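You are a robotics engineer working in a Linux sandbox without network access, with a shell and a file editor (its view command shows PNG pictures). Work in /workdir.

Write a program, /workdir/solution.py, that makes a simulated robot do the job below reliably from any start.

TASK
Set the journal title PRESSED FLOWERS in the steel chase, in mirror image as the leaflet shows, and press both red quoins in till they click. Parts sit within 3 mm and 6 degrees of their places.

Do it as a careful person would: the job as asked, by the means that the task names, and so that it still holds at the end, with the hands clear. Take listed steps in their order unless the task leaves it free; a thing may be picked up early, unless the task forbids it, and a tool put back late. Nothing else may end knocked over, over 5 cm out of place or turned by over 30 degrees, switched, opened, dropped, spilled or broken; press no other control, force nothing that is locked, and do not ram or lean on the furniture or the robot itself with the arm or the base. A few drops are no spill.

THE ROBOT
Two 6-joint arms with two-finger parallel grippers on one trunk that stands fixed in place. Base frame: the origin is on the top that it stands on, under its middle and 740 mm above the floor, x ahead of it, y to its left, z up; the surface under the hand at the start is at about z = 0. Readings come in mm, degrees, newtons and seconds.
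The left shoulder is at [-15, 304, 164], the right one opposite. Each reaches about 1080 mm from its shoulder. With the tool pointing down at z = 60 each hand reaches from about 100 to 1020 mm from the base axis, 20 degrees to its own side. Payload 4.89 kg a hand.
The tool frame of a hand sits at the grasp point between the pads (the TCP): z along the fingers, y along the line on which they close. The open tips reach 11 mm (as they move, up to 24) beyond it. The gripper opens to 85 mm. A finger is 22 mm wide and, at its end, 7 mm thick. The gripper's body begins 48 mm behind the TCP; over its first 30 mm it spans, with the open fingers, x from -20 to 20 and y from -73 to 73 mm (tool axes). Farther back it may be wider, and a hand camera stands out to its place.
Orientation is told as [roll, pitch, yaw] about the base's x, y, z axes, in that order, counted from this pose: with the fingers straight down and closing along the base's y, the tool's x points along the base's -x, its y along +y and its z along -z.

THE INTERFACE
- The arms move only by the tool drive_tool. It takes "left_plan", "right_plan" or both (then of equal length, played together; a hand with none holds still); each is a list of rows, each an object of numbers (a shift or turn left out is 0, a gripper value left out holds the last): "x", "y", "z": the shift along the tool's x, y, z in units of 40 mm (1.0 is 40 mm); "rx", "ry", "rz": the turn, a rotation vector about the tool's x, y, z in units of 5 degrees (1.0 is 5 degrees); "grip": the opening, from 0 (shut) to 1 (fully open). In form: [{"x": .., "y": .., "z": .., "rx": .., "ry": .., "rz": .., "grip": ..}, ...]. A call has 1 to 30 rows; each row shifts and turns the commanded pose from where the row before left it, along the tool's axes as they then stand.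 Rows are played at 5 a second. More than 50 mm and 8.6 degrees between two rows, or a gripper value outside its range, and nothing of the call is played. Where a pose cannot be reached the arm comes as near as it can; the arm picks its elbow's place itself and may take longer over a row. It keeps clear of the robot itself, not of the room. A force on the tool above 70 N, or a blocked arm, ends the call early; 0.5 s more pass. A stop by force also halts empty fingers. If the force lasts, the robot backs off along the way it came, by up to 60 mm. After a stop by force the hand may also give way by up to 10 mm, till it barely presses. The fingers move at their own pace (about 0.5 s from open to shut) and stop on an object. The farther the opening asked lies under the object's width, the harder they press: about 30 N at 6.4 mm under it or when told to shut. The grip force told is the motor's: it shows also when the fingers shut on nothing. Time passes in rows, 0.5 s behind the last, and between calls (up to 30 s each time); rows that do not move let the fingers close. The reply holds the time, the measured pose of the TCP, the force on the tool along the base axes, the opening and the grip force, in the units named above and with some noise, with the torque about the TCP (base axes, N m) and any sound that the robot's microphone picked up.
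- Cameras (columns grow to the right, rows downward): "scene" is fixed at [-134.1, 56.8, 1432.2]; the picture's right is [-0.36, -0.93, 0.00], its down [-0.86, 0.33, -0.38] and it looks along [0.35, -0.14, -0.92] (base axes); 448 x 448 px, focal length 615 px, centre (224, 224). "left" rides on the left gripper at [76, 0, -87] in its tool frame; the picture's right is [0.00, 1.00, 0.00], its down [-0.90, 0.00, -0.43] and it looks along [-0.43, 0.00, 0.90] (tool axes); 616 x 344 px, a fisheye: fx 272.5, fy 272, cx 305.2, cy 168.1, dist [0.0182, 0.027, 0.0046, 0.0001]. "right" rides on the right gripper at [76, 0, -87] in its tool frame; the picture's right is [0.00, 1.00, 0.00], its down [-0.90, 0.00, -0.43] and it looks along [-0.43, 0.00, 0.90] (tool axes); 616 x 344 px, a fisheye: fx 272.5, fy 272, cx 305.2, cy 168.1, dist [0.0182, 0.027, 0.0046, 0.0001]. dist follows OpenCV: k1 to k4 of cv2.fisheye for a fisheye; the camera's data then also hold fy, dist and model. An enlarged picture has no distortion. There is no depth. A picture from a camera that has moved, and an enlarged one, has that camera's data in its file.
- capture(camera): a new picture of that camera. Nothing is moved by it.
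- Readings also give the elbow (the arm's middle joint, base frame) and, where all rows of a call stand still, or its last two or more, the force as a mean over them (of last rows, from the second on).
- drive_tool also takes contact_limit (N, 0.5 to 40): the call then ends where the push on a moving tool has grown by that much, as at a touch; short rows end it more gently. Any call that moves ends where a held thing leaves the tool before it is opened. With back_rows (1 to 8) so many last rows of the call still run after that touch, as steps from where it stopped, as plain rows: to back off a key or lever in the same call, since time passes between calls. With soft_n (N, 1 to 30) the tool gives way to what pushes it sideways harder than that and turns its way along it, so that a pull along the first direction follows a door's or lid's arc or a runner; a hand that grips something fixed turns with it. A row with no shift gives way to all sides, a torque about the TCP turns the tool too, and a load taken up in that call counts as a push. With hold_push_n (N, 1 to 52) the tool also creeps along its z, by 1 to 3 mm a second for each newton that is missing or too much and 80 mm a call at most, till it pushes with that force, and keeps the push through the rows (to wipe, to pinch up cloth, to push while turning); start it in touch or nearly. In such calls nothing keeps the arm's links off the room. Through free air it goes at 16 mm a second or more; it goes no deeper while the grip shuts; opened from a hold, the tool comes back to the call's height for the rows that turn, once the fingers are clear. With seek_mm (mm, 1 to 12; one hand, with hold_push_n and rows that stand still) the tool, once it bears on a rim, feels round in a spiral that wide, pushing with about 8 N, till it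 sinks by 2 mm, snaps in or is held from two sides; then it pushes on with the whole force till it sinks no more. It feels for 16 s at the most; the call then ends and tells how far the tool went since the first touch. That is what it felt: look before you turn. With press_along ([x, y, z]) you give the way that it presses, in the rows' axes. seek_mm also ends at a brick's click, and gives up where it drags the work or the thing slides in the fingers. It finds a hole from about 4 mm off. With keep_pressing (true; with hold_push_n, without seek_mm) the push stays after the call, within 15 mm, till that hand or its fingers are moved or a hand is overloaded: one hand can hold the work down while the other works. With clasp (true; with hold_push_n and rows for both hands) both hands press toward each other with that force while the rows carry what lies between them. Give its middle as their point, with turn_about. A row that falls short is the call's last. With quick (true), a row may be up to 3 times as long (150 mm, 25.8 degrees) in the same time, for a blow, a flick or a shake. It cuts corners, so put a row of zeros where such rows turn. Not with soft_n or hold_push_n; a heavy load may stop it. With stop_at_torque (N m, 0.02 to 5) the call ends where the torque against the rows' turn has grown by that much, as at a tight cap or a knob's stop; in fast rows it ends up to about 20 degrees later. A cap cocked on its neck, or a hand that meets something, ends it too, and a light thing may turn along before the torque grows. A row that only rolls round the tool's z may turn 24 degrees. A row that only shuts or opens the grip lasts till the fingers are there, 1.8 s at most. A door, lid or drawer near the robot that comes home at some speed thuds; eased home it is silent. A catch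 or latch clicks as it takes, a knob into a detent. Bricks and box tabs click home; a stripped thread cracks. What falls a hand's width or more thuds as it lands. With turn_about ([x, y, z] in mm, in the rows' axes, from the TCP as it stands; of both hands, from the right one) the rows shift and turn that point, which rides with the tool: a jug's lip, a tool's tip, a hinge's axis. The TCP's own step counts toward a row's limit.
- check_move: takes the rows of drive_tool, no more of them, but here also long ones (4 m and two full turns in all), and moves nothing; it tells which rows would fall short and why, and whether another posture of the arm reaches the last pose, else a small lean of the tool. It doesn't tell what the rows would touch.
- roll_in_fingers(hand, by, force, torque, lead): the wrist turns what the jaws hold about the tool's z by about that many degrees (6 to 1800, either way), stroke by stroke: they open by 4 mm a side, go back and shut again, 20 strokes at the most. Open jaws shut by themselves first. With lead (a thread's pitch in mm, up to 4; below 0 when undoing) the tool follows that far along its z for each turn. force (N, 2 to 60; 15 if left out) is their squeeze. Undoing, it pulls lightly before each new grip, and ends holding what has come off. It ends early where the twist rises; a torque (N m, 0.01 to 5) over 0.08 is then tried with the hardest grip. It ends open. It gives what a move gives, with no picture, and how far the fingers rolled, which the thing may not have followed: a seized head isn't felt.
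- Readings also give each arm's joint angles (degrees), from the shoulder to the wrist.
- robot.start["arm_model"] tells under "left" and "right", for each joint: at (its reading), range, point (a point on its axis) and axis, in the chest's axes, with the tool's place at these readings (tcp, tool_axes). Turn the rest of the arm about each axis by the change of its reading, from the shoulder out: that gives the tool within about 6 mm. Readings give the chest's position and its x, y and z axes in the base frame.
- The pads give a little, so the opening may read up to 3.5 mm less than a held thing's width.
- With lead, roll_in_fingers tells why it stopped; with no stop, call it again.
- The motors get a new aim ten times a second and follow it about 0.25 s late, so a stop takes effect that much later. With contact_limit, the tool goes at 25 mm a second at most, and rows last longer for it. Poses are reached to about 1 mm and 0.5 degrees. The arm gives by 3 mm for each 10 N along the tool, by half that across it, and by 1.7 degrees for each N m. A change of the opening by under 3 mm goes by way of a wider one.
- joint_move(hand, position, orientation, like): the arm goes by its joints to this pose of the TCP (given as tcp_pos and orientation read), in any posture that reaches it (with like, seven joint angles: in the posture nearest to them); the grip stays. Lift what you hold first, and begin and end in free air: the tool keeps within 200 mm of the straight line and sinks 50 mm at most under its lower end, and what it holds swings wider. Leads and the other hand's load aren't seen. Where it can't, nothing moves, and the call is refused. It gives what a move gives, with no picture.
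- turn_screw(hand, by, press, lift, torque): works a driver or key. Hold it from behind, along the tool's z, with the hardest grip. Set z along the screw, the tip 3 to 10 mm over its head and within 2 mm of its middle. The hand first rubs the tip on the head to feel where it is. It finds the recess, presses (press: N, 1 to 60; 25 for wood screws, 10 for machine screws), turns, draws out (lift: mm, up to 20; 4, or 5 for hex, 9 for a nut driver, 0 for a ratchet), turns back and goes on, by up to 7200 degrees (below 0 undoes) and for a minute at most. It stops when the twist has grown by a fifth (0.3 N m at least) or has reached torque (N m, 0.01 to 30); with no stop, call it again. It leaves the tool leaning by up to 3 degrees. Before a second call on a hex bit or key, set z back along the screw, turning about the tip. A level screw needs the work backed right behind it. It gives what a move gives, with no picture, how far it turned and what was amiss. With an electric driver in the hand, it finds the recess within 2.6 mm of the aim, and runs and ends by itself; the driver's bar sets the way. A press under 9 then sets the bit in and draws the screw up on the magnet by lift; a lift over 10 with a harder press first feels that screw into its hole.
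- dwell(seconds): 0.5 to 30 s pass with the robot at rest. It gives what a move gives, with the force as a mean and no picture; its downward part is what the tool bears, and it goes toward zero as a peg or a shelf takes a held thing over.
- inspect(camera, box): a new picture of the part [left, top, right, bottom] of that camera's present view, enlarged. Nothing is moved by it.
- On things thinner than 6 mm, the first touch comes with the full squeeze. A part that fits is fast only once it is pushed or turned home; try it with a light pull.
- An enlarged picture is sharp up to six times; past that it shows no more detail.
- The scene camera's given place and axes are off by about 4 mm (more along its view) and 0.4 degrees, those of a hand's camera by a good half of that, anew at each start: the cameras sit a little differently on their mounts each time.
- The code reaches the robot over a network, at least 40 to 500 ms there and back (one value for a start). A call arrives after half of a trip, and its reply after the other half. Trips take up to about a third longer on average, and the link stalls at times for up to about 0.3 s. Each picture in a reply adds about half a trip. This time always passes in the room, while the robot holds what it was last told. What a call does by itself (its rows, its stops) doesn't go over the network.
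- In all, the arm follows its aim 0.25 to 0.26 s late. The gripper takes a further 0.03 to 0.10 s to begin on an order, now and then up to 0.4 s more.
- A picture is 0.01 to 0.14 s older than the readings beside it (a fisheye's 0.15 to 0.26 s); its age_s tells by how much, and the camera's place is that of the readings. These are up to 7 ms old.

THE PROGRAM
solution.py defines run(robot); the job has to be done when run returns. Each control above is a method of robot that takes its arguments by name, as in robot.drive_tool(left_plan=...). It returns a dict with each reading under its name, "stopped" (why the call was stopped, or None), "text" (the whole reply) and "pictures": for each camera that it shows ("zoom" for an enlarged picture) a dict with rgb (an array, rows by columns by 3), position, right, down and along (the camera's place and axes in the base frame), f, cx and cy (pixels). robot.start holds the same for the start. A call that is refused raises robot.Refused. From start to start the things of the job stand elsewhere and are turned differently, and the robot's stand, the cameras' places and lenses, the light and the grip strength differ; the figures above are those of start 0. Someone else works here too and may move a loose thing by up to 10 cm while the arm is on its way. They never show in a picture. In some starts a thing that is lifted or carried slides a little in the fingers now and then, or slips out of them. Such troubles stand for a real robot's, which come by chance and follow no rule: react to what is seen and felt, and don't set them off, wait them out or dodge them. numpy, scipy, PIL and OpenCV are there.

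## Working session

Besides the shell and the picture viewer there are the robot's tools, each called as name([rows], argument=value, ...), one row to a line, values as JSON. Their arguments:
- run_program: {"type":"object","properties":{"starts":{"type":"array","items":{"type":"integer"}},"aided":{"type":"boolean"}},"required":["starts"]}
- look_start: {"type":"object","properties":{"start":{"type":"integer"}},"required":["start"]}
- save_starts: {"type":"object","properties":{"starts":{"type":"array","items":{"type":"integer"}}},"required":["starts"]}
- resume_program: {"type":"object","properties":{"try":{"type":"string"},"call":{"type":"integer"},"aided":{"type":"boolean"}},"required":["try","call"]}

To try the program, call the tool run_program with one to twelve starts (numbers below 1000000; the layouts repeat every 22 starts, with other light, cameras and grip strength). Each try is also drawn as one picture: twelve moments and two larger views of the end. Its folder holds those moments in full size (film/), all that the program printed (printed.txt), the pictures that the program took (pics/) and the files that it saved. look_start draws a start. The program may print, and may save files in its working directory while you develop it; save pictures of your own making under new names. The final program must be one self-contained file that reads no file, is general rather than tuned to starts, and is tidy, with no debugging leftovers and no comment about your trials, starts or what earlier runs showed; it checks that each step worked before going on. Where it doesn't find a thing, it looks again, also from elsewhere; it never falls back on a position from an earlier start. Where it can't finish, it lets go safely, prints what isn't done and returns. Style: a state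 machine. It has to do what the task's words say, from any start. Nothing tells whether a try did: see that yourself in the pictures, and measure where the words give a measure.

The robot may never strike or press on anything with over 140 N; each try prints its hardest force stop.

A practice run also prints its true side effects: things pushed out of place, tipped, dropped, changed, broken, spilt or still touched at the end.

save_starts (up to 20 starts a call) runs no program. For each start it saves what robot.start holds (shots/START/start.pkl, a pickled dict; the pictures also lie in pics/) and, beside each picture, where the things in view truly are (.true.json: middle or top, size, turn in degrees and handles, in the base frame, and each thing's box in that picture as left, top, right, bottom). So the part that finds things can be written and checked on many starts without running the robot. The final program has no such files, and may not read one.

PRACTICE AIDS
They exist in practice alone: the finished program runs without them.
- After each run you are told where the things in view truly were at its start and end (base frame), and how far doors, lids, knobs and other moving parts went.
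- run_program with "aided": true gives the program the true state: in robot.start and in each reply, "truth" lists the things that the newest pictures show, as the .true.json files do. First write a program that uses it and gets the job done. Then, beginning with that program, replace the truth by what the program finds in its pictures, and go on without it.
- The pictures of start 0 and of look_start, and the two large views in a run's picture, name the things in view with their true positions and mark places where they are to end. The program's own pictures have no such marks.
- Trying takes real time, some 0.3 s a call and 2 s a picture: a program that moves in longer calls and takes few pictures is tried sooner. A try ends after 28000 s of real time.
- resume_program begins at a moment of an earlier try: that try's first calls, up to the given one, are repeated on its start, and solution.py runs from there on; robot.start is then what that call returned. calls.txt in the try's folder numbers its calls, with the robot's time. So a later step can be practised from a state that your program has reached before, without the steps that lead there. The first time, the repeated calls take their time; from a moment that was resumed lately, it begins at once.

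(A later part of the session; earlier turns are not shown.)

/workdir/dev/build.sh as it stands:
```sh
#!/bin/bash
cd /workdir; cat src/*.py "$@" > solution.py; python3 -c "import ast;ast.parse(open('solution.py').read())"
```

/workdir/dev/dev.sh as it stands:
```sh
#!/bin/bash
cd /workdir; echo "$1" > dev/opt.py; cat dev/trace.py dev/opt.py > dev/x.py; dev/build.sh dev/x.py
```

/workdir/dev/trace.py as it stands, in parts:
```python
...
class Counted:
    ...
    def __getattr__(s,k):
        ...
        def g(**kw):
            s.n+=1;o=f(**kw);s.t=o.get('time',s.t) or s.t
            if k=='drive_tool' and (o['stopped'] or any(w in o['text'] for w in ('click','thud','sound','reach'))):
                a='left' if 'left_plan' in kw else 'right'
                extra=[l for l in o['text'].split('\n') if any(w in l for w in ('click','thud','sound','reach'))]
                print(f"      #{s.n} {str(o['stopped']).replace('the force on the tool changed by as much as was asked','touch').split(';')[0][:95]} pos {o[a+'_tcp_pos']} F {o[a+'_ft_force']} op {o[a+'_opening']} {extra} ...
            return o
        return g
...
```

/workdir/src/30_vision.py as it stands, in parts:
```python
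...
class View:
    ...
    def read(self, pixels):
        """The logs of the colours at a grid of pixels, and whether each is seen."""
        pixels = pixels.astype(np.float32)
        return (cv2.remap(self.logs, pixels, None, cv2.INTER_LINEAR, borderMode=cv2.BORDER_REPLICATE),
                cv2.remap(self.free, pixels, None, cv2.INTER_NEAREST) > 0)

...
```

View /workdir/dev/v.png

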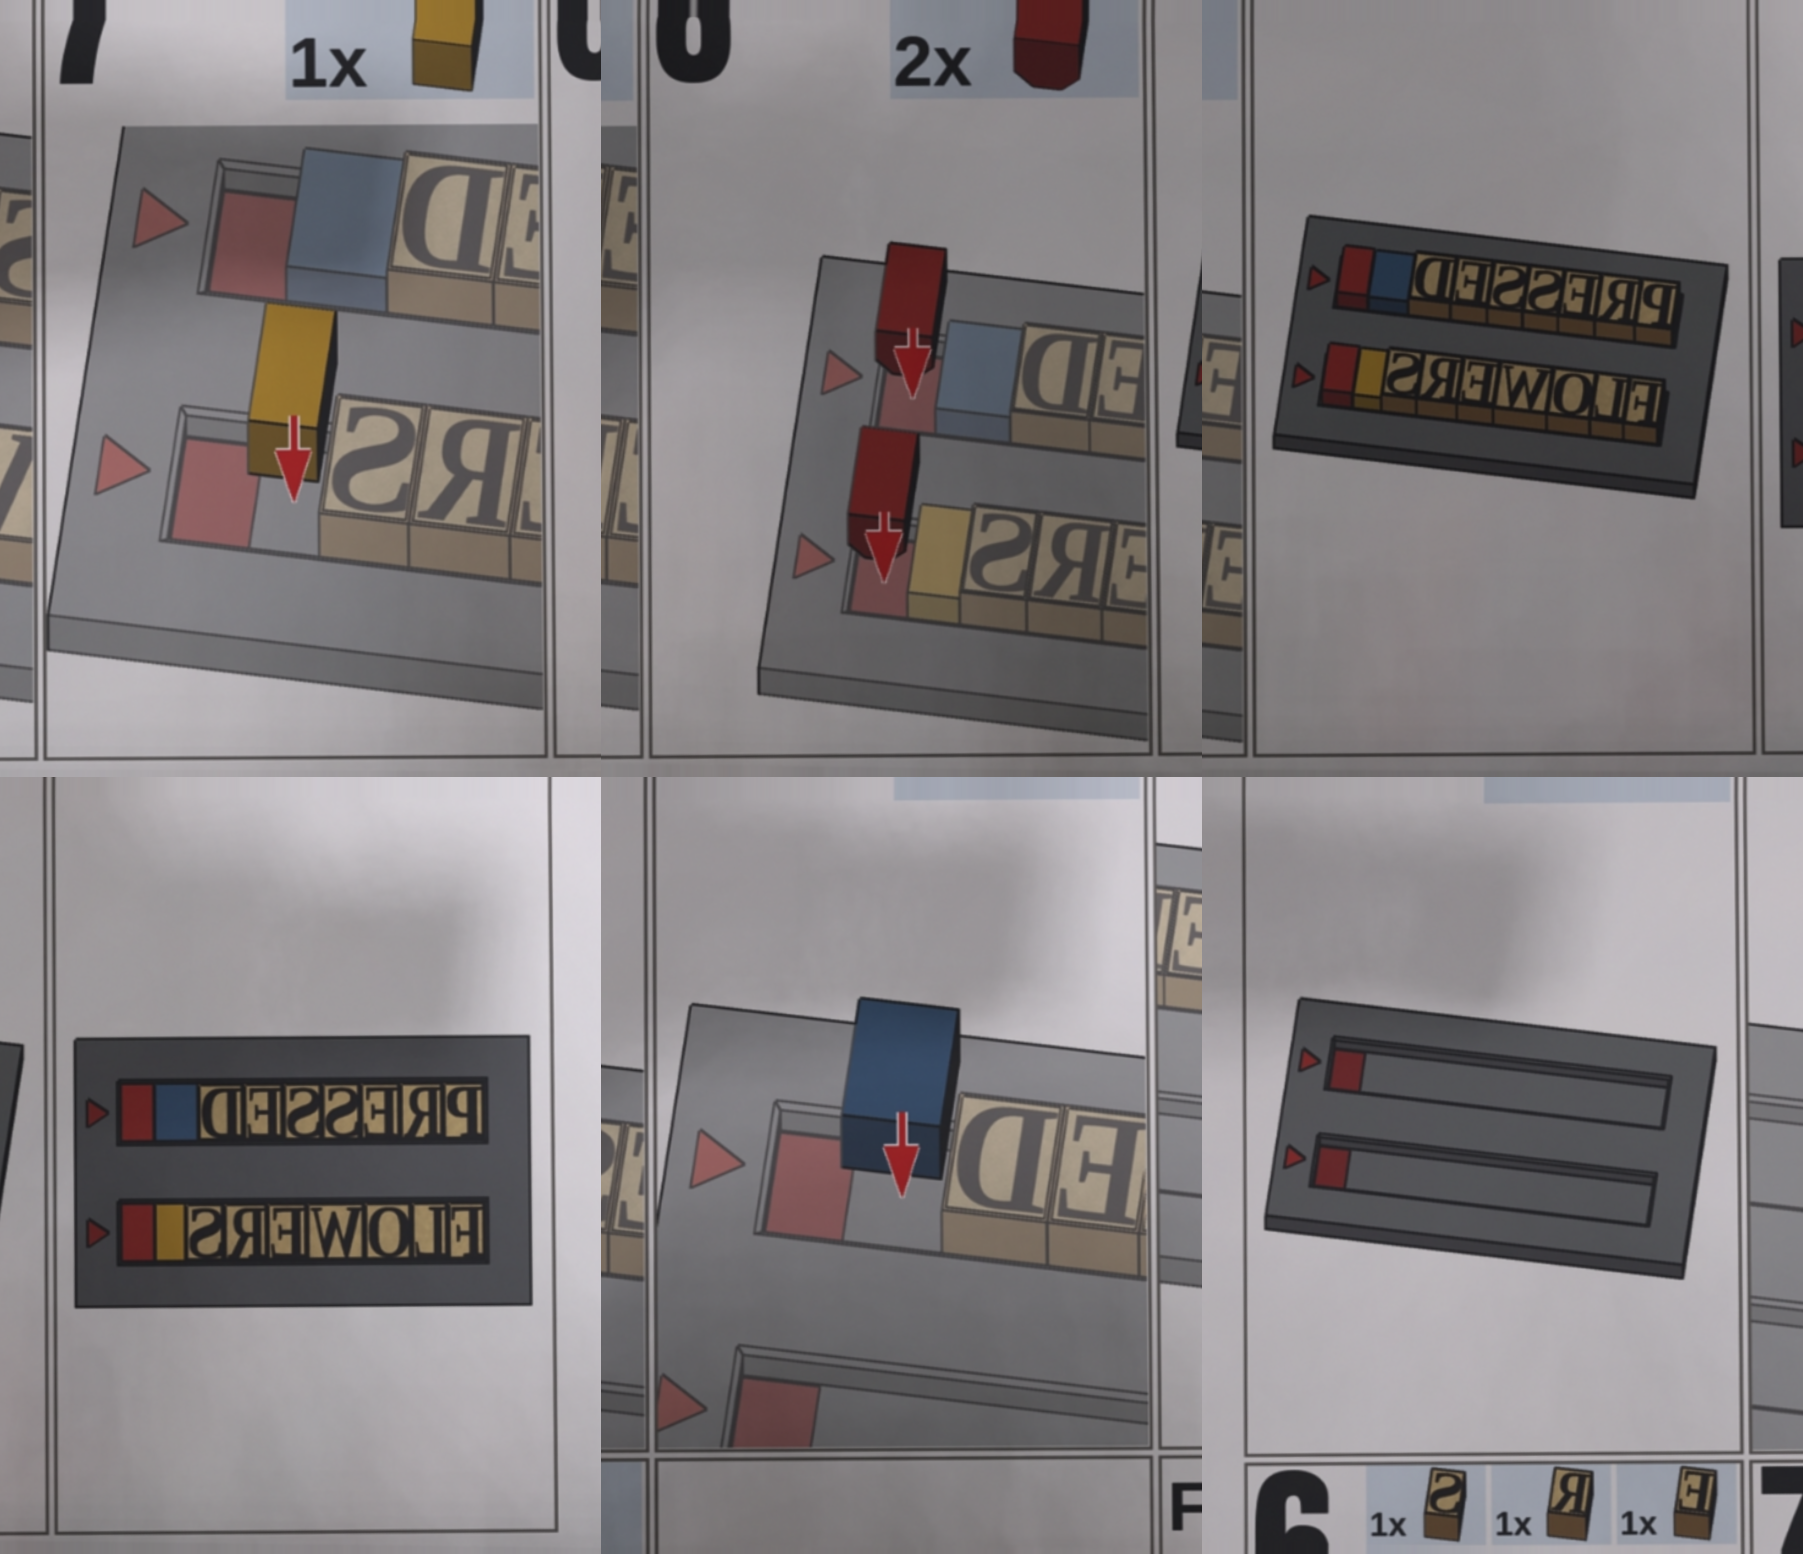

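```bash
cd /workdir && python3 - <<'EOF'
s=open('dev/trace.py').read()
a=s.index("            if k=='drive_tool' and");b=s.index("            return o")
s=s[:a]+'''            if k=='drive_tool':
                a='left' if 'left_plan' in kw else 'right'
                extra=[l for l in o['text'].split('\\n') if l and not l.startswith(('left','right','chest','time','stopped'))]
                keys=[q for q in o if not q.startswith(('left','right','chest','time','stopped','text','pictures','truth'))]
                st=str(o['stopped']).replace('the force on the tool changed by as much as was asked','touch')
                if o['stopped'] or extra or keys:
                    print(f"      #{s.n} {st.split(';')[0][:95]} pos {o[a+'_tcp_pos']} F {o[a+'_ft_force']} op {o[a+'_opening']} {extra or ''} {keys or ''}",st if 'click' in st else '')
'''+s[b:]
open('dev/trace.py','w').write(s)
EOF
dev/dev.sh "def HOOK(job): job.bench.filled=17"
```

```text
(no output)
```

run_program(starts=[7], aided=true)

```text
start 7: the program ran to its end; ended at 183 s after 115 calls; force stops 0; side effects: none; picture: runs/022_start7/film.png
truly, at the start (base frame, mm): steel chase middle [300.0, 10.0, 7.0], turned -90.0 degrees; letter p block middle [211.0, 53.0, 12.0], turned -101.0 degrees; letter r block middle [500.0, -300.0, 12.0], turned 14.0 degrees; letter e block middle [277.0, 261.0, 18.0], turned -144.0 degrees; letter s block middle [55.0, -235.0, 12.0], turned 110.0 degrees; letter s block middle [283.0, -400.0, 12.0], turned -7.0 degrees; letter e block middle [399.0, 69.0, 12.0], turned 134.0 degrees; letter d block middle [384.0, -82.0, 12.0], turned -179.0 degrees; wide spacer block middle [209.0, 116.0, 10.0], turned -155.0 degrees; letter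 f block middle [130.0, 259.0, 12.0], turned -41.0 degrees; letter l block middle [109.0, 167.0, 12.0], turned -4.0 degrees; letter o block middle [121.0, 111.0, 12.0], turned -7.0 degrees; letter w block middle [400.0, -11.0, 12.0], turned 77.0 degrees; letter e block middle [440.0, 35.0, 12.0], turned 164.0 degrees; letter r block middle [365.0, 377.0, 12.0], turned -172.0 degrees; letter s block middle [183.0, -45.0, 12.0], turned -121.0 degrees
truly, at the end (base frame, mm): steel chase middle [300.0, 10.0, 7.0], turned -90.0 degrees; letter p block middle [211.0, 53.0, 12.0], turned -101.0 degrees; letter r block middle [500.0, -300.0, 12.0], turned 14.0 degrees; letter e block middle [277.0, 261.0, 18.0], turned -144.0 degrees; letter s block middle [55.0, -235.0, 12.0], turned 110.0 degrees; letter s block middle [283.0, -400.0, 12.0], turned -7.0 degrees; letter e block middle [399.0, 69.0, 12.0], turned 134.0 degrees; letter d block middle [384.0, -82.0, 12.0], turned -179.0 degrees; wide spacer block middle [209.0, 116.0, 10.0], turned -155.0 degrees; letter f block middle [130.0, 259.0, 12.0], turned -41.0 degrees; letter l block middle [109.0, 167.0, 12.0], turned -4.0 degrees; letter o block middle [121.0, 111.0, 12.0], turned -7.0 degrees; letter w block middle [400.0, -11.0, 12.0], turned 77.0 degrees; letter e block middle [440.0, 35.0, 12.0], turned 164.0 degrees; letter r block middle [365.0, 377.0, 12.0], turned -172.0 degrees; letter s block middle [183.0, -45.0, 12.0], turned -121.0 degrees
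[17] #0 8s rise 
[17] #2 55s survey 
[17] #44 93s calibrate [299.96   9.41   0.  ] -89.96 quoi quoi narr wide S R E F D E S W L S T R B E P O cpu9
[17] #66 93s choose quoin [424.95 -92.03  10.9 ] s0.84 left [  0.   0. -40.] op36.0
[17] #66 106s approach 
[17] #69 106s line_up quoin [424.93 -91.57  10.9 ] s0.82 left [  0.   0. -39.] op36.0
[17] #69 116s pick 
      held s0.87 d[-0.55  0.14  0.76] rot[ 0.    0.51 -0.04]
[17] #74 118s carry 
[17] #77 118s aim chase s0.81 d[-0.31 -0.06  0.  ] 0.06
      #82 stopped in row 9 (left hand): touch pos [274.8, 86.3, 39.8] F [-1.7, 0.6, -2.2] op 24.0 ['heard: snap'] ['heard'] 
[17] #78 126s lower off [ 0.06  0.31 -0.79] F[-0.6 -1.7 -2.2]
[17] #82 129s release 
[17] #84 129s verify quoin s1.00 d[0. 0. 0.]
[18] #85 129s choose 
      touch -1.4629932381333504
      push 10 -13.062993238133345 [-1.28  0.65  6.03] []
      push 20 -13.062993238133345 [-4.47  2.78 19.44] []
      push 30 -13.062993238133345 [-7.3   2.46 28.87] []
      push 45 -13.162993238133346 [-10.64   2.73  43.71] []
      touch -2.662993238133346
[18] #85 150s press 
      #102 stopped in row 9 (left hand): touch pos [275.4, 83.6, 48.9] F [-0.3, -1.2, 1.0] op 0.0   
      touch -0.8629932381333489
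      push 10 -0.9629932381333504 [-2.1   1.96  9.82] []
      push 20 -0.9629932381333504 [-3.87  3.35 19.5 ] []
      push 30 -0.9629932381333504 [-6.02  5.64 29.05] []
      push 45 -1.0629932381333447 [-6.72  7.92 43.91] []
      #108 stopped in row 2 (left hand): touch pos [275.5, 83.6, 48.9] F [0.4, 0.3, 2.2] op 0.0   
      touch -0.8629932381333489
[18] #96 172s press 
       P None
       R None
       E None
       S None
       S None
       E None
       D None
       wide spacer None
       F None
       L None
       O None
       W None
       E None
       R None
       S None
       narrow spacer None
       quoin None
       quoin (1.0, array([0., 0., 0.]))
[18] #109 183s review 
END filled 18 pressed 2 real 261s
```

```bash
cd /workdir; grep -h -E 'verify' runs/019_*/printed.txt | grep -v -E ' [A-Z] s0\.9. d\[ ?-?[01]\.' | cut -c1-120; grep -E '^\[14\]' runs/019_start3/printed.txt | head -12 | cut -c1-150;  grep -E -A14 '^\[15\] #42' runs/019_start12/printed.txt | head -12| cut -c1-150; grep -E '^\[17\]|held' runs/019_start12/printed.txt | sed -n '/#486/,$p' | head -42| cut -c1-130
```

```text
[7] #239 338s verify wide spacer s0.60 d[-0.74  0.07  0.  ]
[15] #467 627s verify narrow spacer s0.85 d[ 0.05 -0.18  0.  ]
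[16] #485 650s verify quoin s1.00 d[0. 0. 0.]
[17] #579 775s verify quoin s1.00 d[0. 0. 0.]
[0] #87 120s verify NONE
[7] #273 348s verify wide spacer s0.58 d[-0.75 -0.02  0.  ]
[14] #511 656s verify NONE
[15] #572 726s verify narrow spacer s0.40 d[-1.02 -0.11  0.  ]
[16] #591 748s verify quoin s1.00 d[0. 0. 0.]
[17] #612 773s verify quoin s1.00 d[0. 0. 0.]
[7] #225 287s verify wide spacer s0.54 d[0.07 0.28 0.  ]
[15] #486 631s verify NONE
[7] #226 292s verify wide spacer s0.62 d[-1.15  0.13  0.  ]
[14] #473 649s verify S s0.96 d[-2.47 -1.92  0.  ]
[15] #515 697s verify NONE
[15] #877 1404s verify narrow spacer s0.83 d[-0.29  0.22  0.  ]
[16] #896 1428s verify quoin s1.00 d[0. 0. 0.]
[17] #930 1471s verify quoin s1.00 d[0. 0. 0.]
[14] #408 528s choose S [110.76 -61.08  11.5 ] s0.96 right [-0. 24. 31.] op28.0 via [ 190.  -140.    11.5]
[14] #408 531s approach 
[14] #411 531s line_up S [111.01 -60.97  11.5 ] s0.93 right [  0. -12. 120.] op36.0 via [ 190.  -140.    11.5]
[14] #411 536s approach 
[14] #414 536s line_up S [110.82 -60.53  11.5 ] s0.74 right [ 0. 24. 30.] op28.0 via [ 190.  -140.    11.5]
[14] #414 540s approach 
[14] #417 540s line_up S [110.7  -61.59  11.5 ] s0.93 right [  0. -12. 120.] op36.0 via [ 190.  -140.    11.5]
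[14] #417 544s approach 
[14] #420 544s line_up S [110.22 -61.05  11.5 ] s0.74 right [ 0. 24. 30.] op28.0 via [ 190.  -140.    11.5]
[14] #420 548s approach 
[14] #423 548s line_up S [110.66 -61.63  11.5 ] s0.93 right [  0. -12. 120.] op36.0 via [ 190.  -140.    11.5]
[14] #423 552s approach 
[15] #423 574s choose narrow spacer [ 333.28 -425.92   10.  ] s0.91 right [  0.   0. -83.] op36.0
[15] #423 583s approach 
[15] #428 583s line_up narrow spacer [ 334.07 -425.43   10.  ] s0.93 right [  0.   0. -83.] op36.0
[15] #428 590s pick 
      held s0.71 d[ 4.63  0.4  -6.87] rot[ 0.01 -6.74 -0.44]
[15] #433 593s carry 
[15] #436 593s aim chase s0.81 d[-0.69  0.51  0.  ] -0.10
[15] #437 593s divert 
      held s0.73 d[-0.09  0.06 -0.04] rot[-0.    0.06  0.19]
[15] #437 597s carry 
      #442 stopped in row 9 (right hand): touch pos [210.1, -239.9, 42.8] F [-0.1, 0.0, 0.9] op 24.1 []
[15] #440 604s put_down 
[17] #486 650s choose 
[17] #486 654s examine quoi*:1
[17] #489 654s choose quoin [ 322.49 -378.57    6.8 ] s0.68 right [ 0.  0. 62.] op36.0 via [ 350.  -320.     6.8]
[17] #489 658s approach 
[17] #492 658s line_up quoin [ 322.49 -378.57    6.8 ] s0.68 right [ 0.  0. 62.] op36.0 via [ 350.  -320.     6.8]
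[17] #492 666s pick 
[17] #497 667s carry 
[17] #499 674s put_down 
[17] #505 674s choose quoin [ 347.92 -322.96   10.9 ] s0.71 right [ 0.  0. 60.] op36.0
[17] #505 676s approach 
[17] #508 676s line_up quoin [ 347.77 -322.9    10.9 ] s0.71 right [ 0.  0. 60.] op36.0
[17] #508 684s pick 
      held s0.67 d[ 3.87  0.61 -7.13] rot[0.   3.85 0.3 ]
[17] #513 687s carry 
[17] #516 687s aim chase s0.85 d[0.04 0.32 0.  ] 0.03
[17] #517 687s divert 
      held s0.65 d[-4.69  0.73  7.01] rot[-0.04 11.29  0.02]
[17] #517 691s carry 
[17] #520 700s put_down 
[17] #527 700s choose 
[17] #527 707s examine quoi*:1
[17] #530 707s choose quoin [ 209.79 -238.37   16.9 ] s0.83 right [ 0. 45. 92.] op36.0 via [ 210.  -260.     6.8]
[17] #530 711s approach 
[17] #533 711s line_up quoin [ 209.79 -238.37   16.9 ] s0.83 right [ 0. 45. 92.] op36.0 via [ 210.  -260.     6.8]
[17] #533 718s pick 
[17] #537 725s carry 
[17] #540 732s put_down 
[17] #546 732s choose quoin [ 209.18 -262.04   16.9 ] s0.50 right [ -0.  12. -25.] op25.6 via [ 210.  -240.    10.9]
[17] #546 736s approach 
[17] #549 736s line_up quoin [ 207.38 -262.27   16.9 ] s0.65 right [  0.  12. -27.] op25.6 via [ 210.  -240.    10.9]
[17] #549 743s pick 
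      held s0.64 d[ 1.59  1.39 -2.57] rot[-0.02  2.43  1.2 ]
[17] #553 744s carry 
[17] #556 751s put_down 
[17] #562 751s choose quoin [ 210.76 -241.81   16.9 ] s0.70 right [   0.    0. -119.] op36.0
[17] #562 755s approach 
[17] #565 755s line_up quoin [ 211.84 -242.02   16.9 ] s0.85 right [   0.    0. -119.] op36.0
[17] #565 762s pick 
      held s0.83 d[-2.88  1.56  1.81] rot[-0.04  1.07  0.1 ]
[17] #569 766s carry 
[17] #572 766s aim chase s0.83 d[-0.28  0.15  0.  ] -0.00
[17] #573 772s lower off [ 0.64 -0.2  -1.73] F[ 1.48  0.4  -2.7 ]
```

```bash
cd /workdir && ls && wc -l src/*.py dev/*.py dev/*.sh && cat src/00_head.py src/05_things.py src/20_motion.py
```

```text
dev
pics
runs
shots
solution.py
src
start0
    23 src/00_head.py
    19 src/05_things.py
    36 src/10_glyphs.py
   297 src/20_motion.py
   257 src/30_vision.py
   193 src/35_parts.py
   239 src/40_bench.py
   430 src/50_job.py
    35 dev/base.py
    15 dev/chase0.py
    55 dev/collect.py
    19 dev/colors.py
    11 dev/exp1.py
    38 dev/glyphs.py
    45 dev/h.py
    27 dev/kin.py
     5 dev/ls.py
    38 dev/m2.py
    30 dev/mkglyph.py
    18 dev/montage.py
     1 dev/opt.py
    23 dev/rect.py
     6 dev/resume.py
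    27 dev/stat.py
    17 dev/sum.py
     4 dev/t.py
    15 dev/t1.py
    17 dev/t2.py
    32 dev/t3.py
    15 dev/t4.py
    15 dev/t5.py
    19 dev/t6.py
    21 dev/t6b.py
     4 dev/t7.py
    13 dev/t8.py
     9 dev/t9.py
    78 dev/trace.py
    12 dev/v.py
    79 dev/x.py
     2 dev/build.sh
     2 dev/dev.sh
  2241 total
"""Sets PRESSED FLOWERS in the steel chase, in mirror image, and locks both rows with the red quoins.

Units are mm, degrees and newtons, in the robot's base frame unless said otherwise.
"""
import functools
import itertools
import math

import cv2
import numpy as np
from scipy import ndimage
from scipy.spatial.transform import Rotation

# The robot.
X, Y, Z = np.eye(3)
TOOL_DOWN = np.diag([-1.0, 1.0, -1.0])
FULL_OPENING = 85.0
PAD_HALF_WIDTH = 11.0
CAMERA_AXES = np.array([[0.0, -0.902, -0.431], [1.0, 0.0, 0.0], [0.0, -0.431, 0.902]])   # in the tool frame
CAMERA_PLACE = np.array([76.0, 0.0, -87.5])
FISHEYE_FOCAL, FISHEYE_CENTRE, FISHEYE_SIZE = 275.0, np.array([305.0, 168.0]), np.array([616, 344])
MAST_POLE = (np.array([0.0, 0.0, 110.0]), np.array([-170.0, 0.0, 900.0]), 22.0)


# The job. A part's frame lies at its middle: x along the row, y up the letter, z out of its face.
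# The chase's frame lies on the table: x toward the closed end of its two pockets.
DEPTH = 24.0
SIZES = {letter: np.array([width, DEPTH, 23.0]) for letter, width in
         dict(P=17, R=18, E=16.5, S=16, D=19, F=15.5, L=15, O=19.5, W=24, B=17.5, T=18.5).items()}
SIZES.update({"wide spacer": np.array([18.0, DEPTH, 20.0]), "narrow spacer": np.array([12.5, DEPTH, 20.0]),
              "quoin": np.array([13.6, DEPTH, 21.8]), "block": np.array([17.5, DEPTH, 23.0])})
ROWS = ((25.0, [*"PRESSED", "wide spacer"]), (-25.0, [*"FLOWERS", "narrow spacer"]))
CHASE_SIZE = np.array([190.0, 112.0, 13.0])
POCKET_END, POCKET_FLOOR = 76.0, 4.0
QUOIN_TAPER, QUOIN_FOOT = 7.0, (3.8, 1.4, 0)      # how high its foot is bevelled, and by how much
EDGE_LOSS, EDGE_LOSS_HELD = 0.13, 0.33            # how far inside its size a part's silhouette shows
TRAY_FLOOR = 6.0
LEAFLET_WIDTH, LEAFLET_LENGTH, LEAFLET_SLOPE = 418.0, 302.0, 61.0

# Weights of log red, green and blue by which each thing stands out from what is round it by about 1.
TINTS = {"ink": (-0.9, 0, 0), "block": (2, 0, -2), "wide spacer": (-2.6, 1, 1.6), "narrow spacer": (0.7, 0.7, -1.4),
         "quoin": (1.2, -1.2, 0), "chase": (5, -10, 5), "leaflet": (1.5, 0, 0)}
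# --------------------------------------------------------------------------- geometry
# A tool pose is (x, y, z, roll, pitch, yaw); its yaw is not wrapped, so it also tells the wrist's turn.


def wrap(degrees):
    return (degrees + 180.0) % 360.0 - 180.0


def unit(v):
    return v / np.linalg.norm(v, axis=-1, keepdims=True)


def turn(axis, degrees):
    return Rotation.from_euler(axis, degrees, degrees=True).as_matrix()


def heading(v):
    return math.degrees(math.atan2(v[1], v[0]))


def axes_of(pose):
    return turn("xyz", np.asarray(pose, float)[..., 3:]) @ TOOL_DOWN


def pose_of(position, axes):
    return np.r_[position, Rotation.from_matrix(axes @ TOOL_DOWN).as_euler("xyz", degrees=True)]


def shifted(pose, by):
    return np.r_[pose[:3] + by, pose[3:]]


def tip_reach(opening):
    """How far the finger tips stand beyond the TCP."""
    return 24.3 - 57.2 + math.sqrt(57.2 ** 2 - (opening / 2 - 6.2) ** 2)


class Frame:
    """A rigid placement: axes in columns, and an origin."""

    def __init__(self, axes, origin):
        self.axes = np.asarray(axes, float)
        self.origin = np.asarray(origin, float)

    @classmethod
    def flat(cls, x, y, z, yaw):
        return cls(turn("z", yaw), (x, y, z))

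    @classmethod
    def tool(cls, pose):
        return cls(axes_of(pose), pose[:3])

    @property
    def yaw(self):
        return heading(self.axes[:, 0])

    def __call__(self, points):
        return np.asarray(points, float) @ self.axes.T + self.origin

    def __matmul__(self, other):
        return Frame(self.axes @ other.axes, self(other.origin))

    def inverse(self):
        return Frame(self.axes.T, -self.origin @ self.axes)

    def nudged(self, step):
        """Shifted by step[:3] and turned about its origin by the rotation vector step[3:] (radians)."""
        return Frame(cv2.Rodrigues(np.array(step[3:], float))[0] @ self.axes, self.origin + step[:3])


class Box:
    """An obstacle, with the distance to keep from it."""

    def __init__(self, frame, size, margin):
        self.frame, self.half, self.margin = frame, np.asarray(size, float) / 2, margin

    def distance(self, points):
        over = np.abs((points - self.frame.origin) @ self.frame.axes) - self.half
        return np.linalg.norm(np.maximum(over, 0), axis=-1) + np.minimum(over.max(-1), 0)


def capsule_distance(points, start, end, radius):
    """Points (poses, n, 3) against one capsule for each pose."""
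    start, along = start[..., None, :], (end - start)[..., None, :]
    share = np.clip(((points - start) * along).sum(-1) / (along * along).sum(-1), 0, 1)
    return np.linalg.norm(points - start - share[..., None] * along, axis=-1) - radius


def hand_balls(opening):
    """The hand as balls (x, y, z, radius) in the tool frame."""
    tip, half = tip_reach(opening), opening / 2
    balls = [(0, 0, -70, 24), (0, 0, -105, 42), (0, 0, -140, 42), (83, 0, -98, 23), (55, 0, -115, 14),
             (-44, -10, -92, 20), (-44, 10, -92, 20)]
    for s in (-1, 1):
        for x in (-10.5, -5.5, 0, 5.5, 10.5):
            for y, back in ((0.5, 0.5), (6.5, 0.5), (0.5, 8), (9.5, 8), (0.5, 16), (13, 16), (13, 26)):
                balls.append((x, s * (half + y), tip - back, 0.5))
        for x in (-8, 8):
            balls += [(x, s * (half + 17), tip - 46, 13), (x, s * (half / 2 + 37), tip - 68, 13),
                      (x, s * 60, -66, 14), (x, s * 35, -70, 14)]
    return np.array(balls, float)


def interpolate(path, step, swing):
    """Poses along a path of way points, at most step mm and swing degrees apart."""
    poses = [path[0]]
    for a, b in zip(path[:-1], path[1:]):
        count = math.ceil(max(np.linalg.norm(b[:3] - a[:3]) / step, np.linalg.norm(b[3:] - a[3:]) / swing, 1))
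        poses += list(np.linspace(a, b, count + 1)[1:])
    return np.array(poses)


def rows_along(poses):
    """The rows of drive_tool that lead from the first pose through the others."""
    axes, rows = axes_of(poses), []
    for i in range(len(poses) - 1):
        shift = (poses[i + 1, :3] - poses[i, :3]) @ axes[i] / 40
        spin = Rotation.from_matrix(axes[i].T @ axes[i + 1]).as_rotvec(degrees=True) / 5
        rows.append(dict(zip(("x", "y", "z", "rx", "ry", "rz"), map(float, np.r_[shift, spin]))))
    return rows


# --------------------------------------------------------------------------- arms


class Arm:
    """One arm: its readings, its shape for collision tests and its moves."""

    def __init__(self, robot, name):
        self.robot, self.name = robot, name
        self.side = 1 if name == "left" else -1
        self.base = np.add(robot.start["chest position"], robot.start["arm_model"][name]["point"][0])
        self.park = np.r_[self.base[:2] + (220, self.side * 290), 290, 0, 0, self.side * 90]
        self.mount = Frame(np.eye(3), np.zeros(3))      # the true camera in the frame of the given one
        self.table = None                               # the table's colour in this arm's camera
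        self.other = None
        self.read(robot.start)
        self.stance = self.pose                         # where it waits while the other arm works

    def read(self, reply):
        self.pose = self.unwound(np.r_[reply[self.name + "_tcp_pos"], reply[self.name + "_orientation"]])
        self.opening = reply[self.name + "_opening"]
        self.force = np.array(reply.get(self.name + "_mean force", reply[self.name + "_ft_force"]), float)
        self.text, self.stopped = reply["text"], reply.get("stopped")

    def solve(self, poses):
        """For each pose: how far it is within the joints' ranges, the last joint's angle, the links as capsules."""
        poses = np.atleast_2d(poses)
        axes, up = axes_of(poses), np.array([0.0, 0.0, 1.0])
        tool_x, tool_z = axes[:, :, 0], axes[:, :, 2]
        hub = poses[:, :3] - 242 * tool_z
        out = hub - self.base
        radius = np.hypot(out[:, 0], out[:, 1])
        bearing = np.arctan2(out[:, 1], out[:, 0]) + self.side * np.arcsin(np.minimum(134 / radius, 1))
        ahead = np.c_[np.cos(bearing), np.sin(bearing), 0 * bearing]
        aside = self.side * np.cross(ahead, up)
        link = unit(self.side * np.cross(aside, tool_z))
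        wrist = hub - 100 * link
        far, high = ((wrist - self.base) * ahead).sum(1), wrist[:, 2] - self.base[2]
        span = np.hypot(far, high)
        bend = np.arccos(np.clip((span ** 2 - 425 ** 2 - 392 ** 2) / (2 * 425 * 392), -1, 1))
        lean = np.arctan2(far, high) - np.arctan2(392 * np.sin(bend), 425 + 392 * np.cos(bend))
        elbow = self.base + 425 * (np.sin(lean)[:, None] * ahead + np.cos(lean)[:, None] * up)
        rough = poses[:, 5] - np.degrees(bearing)
        exact = np.degrees(np.arctan2((np.cross(link, tool_x) * tool_z).sum(1), -(link * tool_x).sum(1)))
        twist = rough + wrap(exact - rough)
        slack = np.min([radius - 175, span - 150, 795 - span, far - 20, 164 - np.abs(twist),
                        np.degrees(lean) + 88, 50 - np.degrees(np.arcsin(np.abs((aside * tool_z).sum(1))))], axis=0)
        foot = self.base * (1, 1, 0) + 0 * ahead
        links = [(foot, foot + 45 * up, 78), (foot + 60 * up, foot + 175 * up, 62),
                 (self.base + 38 * aside, self.base + 155 * aside, 62),
                 (self.base + 138 * aside, elbow + 138 * aside, 52), (elbow + 155 * aside, elbow + 10 * aside, 60),
                 (elbow + 7 * aside, wrist - 127 * aside, 42), (wrist - 145 * aside, wrist, 42),
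                 (wrist, hub, 42), (hub - 20 * tool_z, hub + 100 * tool_z, 42)]
        return slack, twist, links

    def unwound(self, pose):
        """The same pose with the yaw that the last joint can take."""
        pose = np.array(pose, float)
        pose[5] -= 360 * round(self.solve(pose)[1][0] / 360)
        return pose

    def capsules(self):
        """The waiting arm, with its hand."""
        tool = Frame.tool(self.stance)
        links = [(a[0], b[0], radius) for a, b, radius in self.solve(self.stance)[2]]
        return links + [(tool((0, 0, -40)), tool((0, 0, -100)), 80), (tool((0, 0, -110)), tool((83, 0, -98)), 30)]

    def clearance(self, poses, obstacles, opening, load=None):
        """The least room to spare over these poses; below 0 where one is out of reach or too near something."""
        poses = np.atleast_2d(poses)
        slack, _, links = self.solve(poses)
        room = slack.min()
        if room < 0:
            return room
        balls = hand_balls(opening)
        if load is not None:
            balls = np.vstack([balls, np.c_[load, np.zeros(len(load))]])
        hand = np.einsum("nij,kj->nki", axes_of(poses), balls[:, :3]) + poses[:, None, :3]
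        counts = (4, 10, 4, 10, 5, 3, 4)
        limbs = np.concatenate([np.linspace(a, b, n, axis=1) for (a, b, _), n in zip(links[2:], counts)], axis=1)
        girth = np.repeat([radius for _, _, radius in links[2:]], counts)
        points, radii = np.concatenate([limbs, hand], axis=1), np.r_[girth, balls[:, 3]]
        for first, own in ((sum(counts[:4]), links[:3]), (sum(counts[:6]), [links[3], links[5]])):
            for link in own:
                room = min(room, (capsule_distance(points[:, first:], *link) - radii[first:]).min() - 15)
        for link in self.other.capsules() + [MAST_POLE]:
            room = min(room, (capsule_distance(points, *link) - radii).min() - 30)
        for box in obstacles:
            if room < 0:
                break
            low = points[..., 2] - radii < box.frame.origin[2] + np.abs(box.frame.axes[2]) @ box.half + 30
            if low.any():
                gaps = box.distance(points[low]) - np.broadcast_to(radii, low.shape)[low]
                room = min(room, gaps.min() - box.margin)
        return room

    def arc(self, a, b):
        """Way points from a to b that swing round the arm's base."""
        ends = [p[:2] - self.base[:2] for p in (a, b)]
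        radii = np.linspace(*np.linalg.norm(ends, axis=1), 7)
        angles = np.radians(np.linspace(*map(heading, ends), 7))
        path = np.linspace(a, b, 7)
        path[:, :2] = self.base[:2] + radii[:, None] * np.c_[np.cos(angles), np.sin(angles)]
        return list(path)

    def routes(self, start, goal, obstacles, opening, load=None):
        """Clear paths from start to goal, the plainest first."""
        floor = min(0, self.clearance(start, obstacles, opening, load) - 0.5)

        def leg(a, b):
            for path in ([a, b], self.arc(a, b)):
                if self.clearance(interpolate(path, 15, 8), obstacles, opening, load) >= floor:
                    return path[1:]
            return None

        height, middle = max(start[2], goal[2]), (start[5] + goal[5]) / 2
        options = [[], [np.r_[start[:2], height, start[3:]], np.r_[goal[:2], height, goal[3:]]]]
        hubs = [np.array(xy) * (1, self.side) for xy in ((300, 0), (330, 180), (250, -150), (400, 350), (350, -330))]
        hubs.sort(key=lambda xy: np.linalg.norm(xy - start[:2]) + np.linalg.norm(xy - goal[:2]))
        for lift in (0, 60, 150):
            above = [np.r_[p[:2], height + lift, p[3:]] for p in (start, goal)]
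            for xy in hubs:
                at = np.r_[xy, height + lift]
                for via in ([np.r_[at, 0, 0, middle]], [np.r_[at, start[3:]], np.r_[at, goal[3:]]]):
                    options += [via, [above[0]] + via + [above[1]]] if lift else [via]
        for via in options:
            path = [start]
            for stop in via + [goal]:
                more = leg(path[-1], stop) if np.abs(stop - path[-1]).max() > 1e-6 else []
                if more is None:
                    break
                path += more
            else:
                yield path

    def allows(self, path):
        """Whether the robot's own test lets the arm follow the path."""
        poses = interpolate(path, 150, 40)[:31]
        return "fall short" not in self.robot.check_move(**{self.name + "_plan": rows_along(poses)})["text"]

    def drive(self, rows, **options):
        """Plays the rows; gives the reason if the robot stopped them early."""
        for first in range(0, len(rows), 30):
            reply = self.robot.drive_tool(**{self.name + "_plan": rows[first:first + 30]}, **options)
            self.read(reply)
            if reply["stopped"]:
                return reply["stopped"]
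        return None

    def follow(self, path, step=45.0, opening=None, **options):
        """Goes from where the tool stands through the way points, and comes to rest."""
        rows = rows_along(interpolate([self.pose] + list(path), step, 8.0)) + [{}]
        if opening is not None:
            rows[0]["grip"] = opening / FULL_OPENING
        return self.drive(rows, **options)

    def settle(self, pose, within):
        """Corrects what the last move has left over; tells whether the tool is then near that pose."""
        for _ in range(3):
            if np.linalg.norm(self.pose[:3] - pose[:3]) < within and np.abs(self.pose[3:] - pose[3:]).max() < within:
                return True
            if self.follow([pose]):
                return False
        return np.abs(self.pose - pose).max() < within + 1.5

    def grip(self, opening):
        self.drive([{"grip": opening / FULL_OPENING}, {}])

    def look(self, point, radius):
        """An enlarged picture of what lies within radius of a point."""
        ray = (Frame.tool(self.pose) @ Frame(CAMERA_AXES, CAMERA_PLACE)).inverse()(point)
        pixel = FISHEYE_CENTRE + FISHEYE_FOCAL * math.atan2(np.hypot(*ray[:2]), ray[2]) * unit(ray[:2] + 1e-9)
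        half = FISHEYE_FOCAL * math.atan2(radius, np.linalg.norm(ray))
        pixel = np.clip(pixel, (half + 1, 12), FISHEYE_SIZE - (half + 2, 12))
        box = np.round(np.r_[pixel - (half, 10), pixel + (half, 10)]).astype(int).tolist()
        return View(self.robot.inspect(camera=self.name, box=box)["pictures"]["zoom"], self)
```

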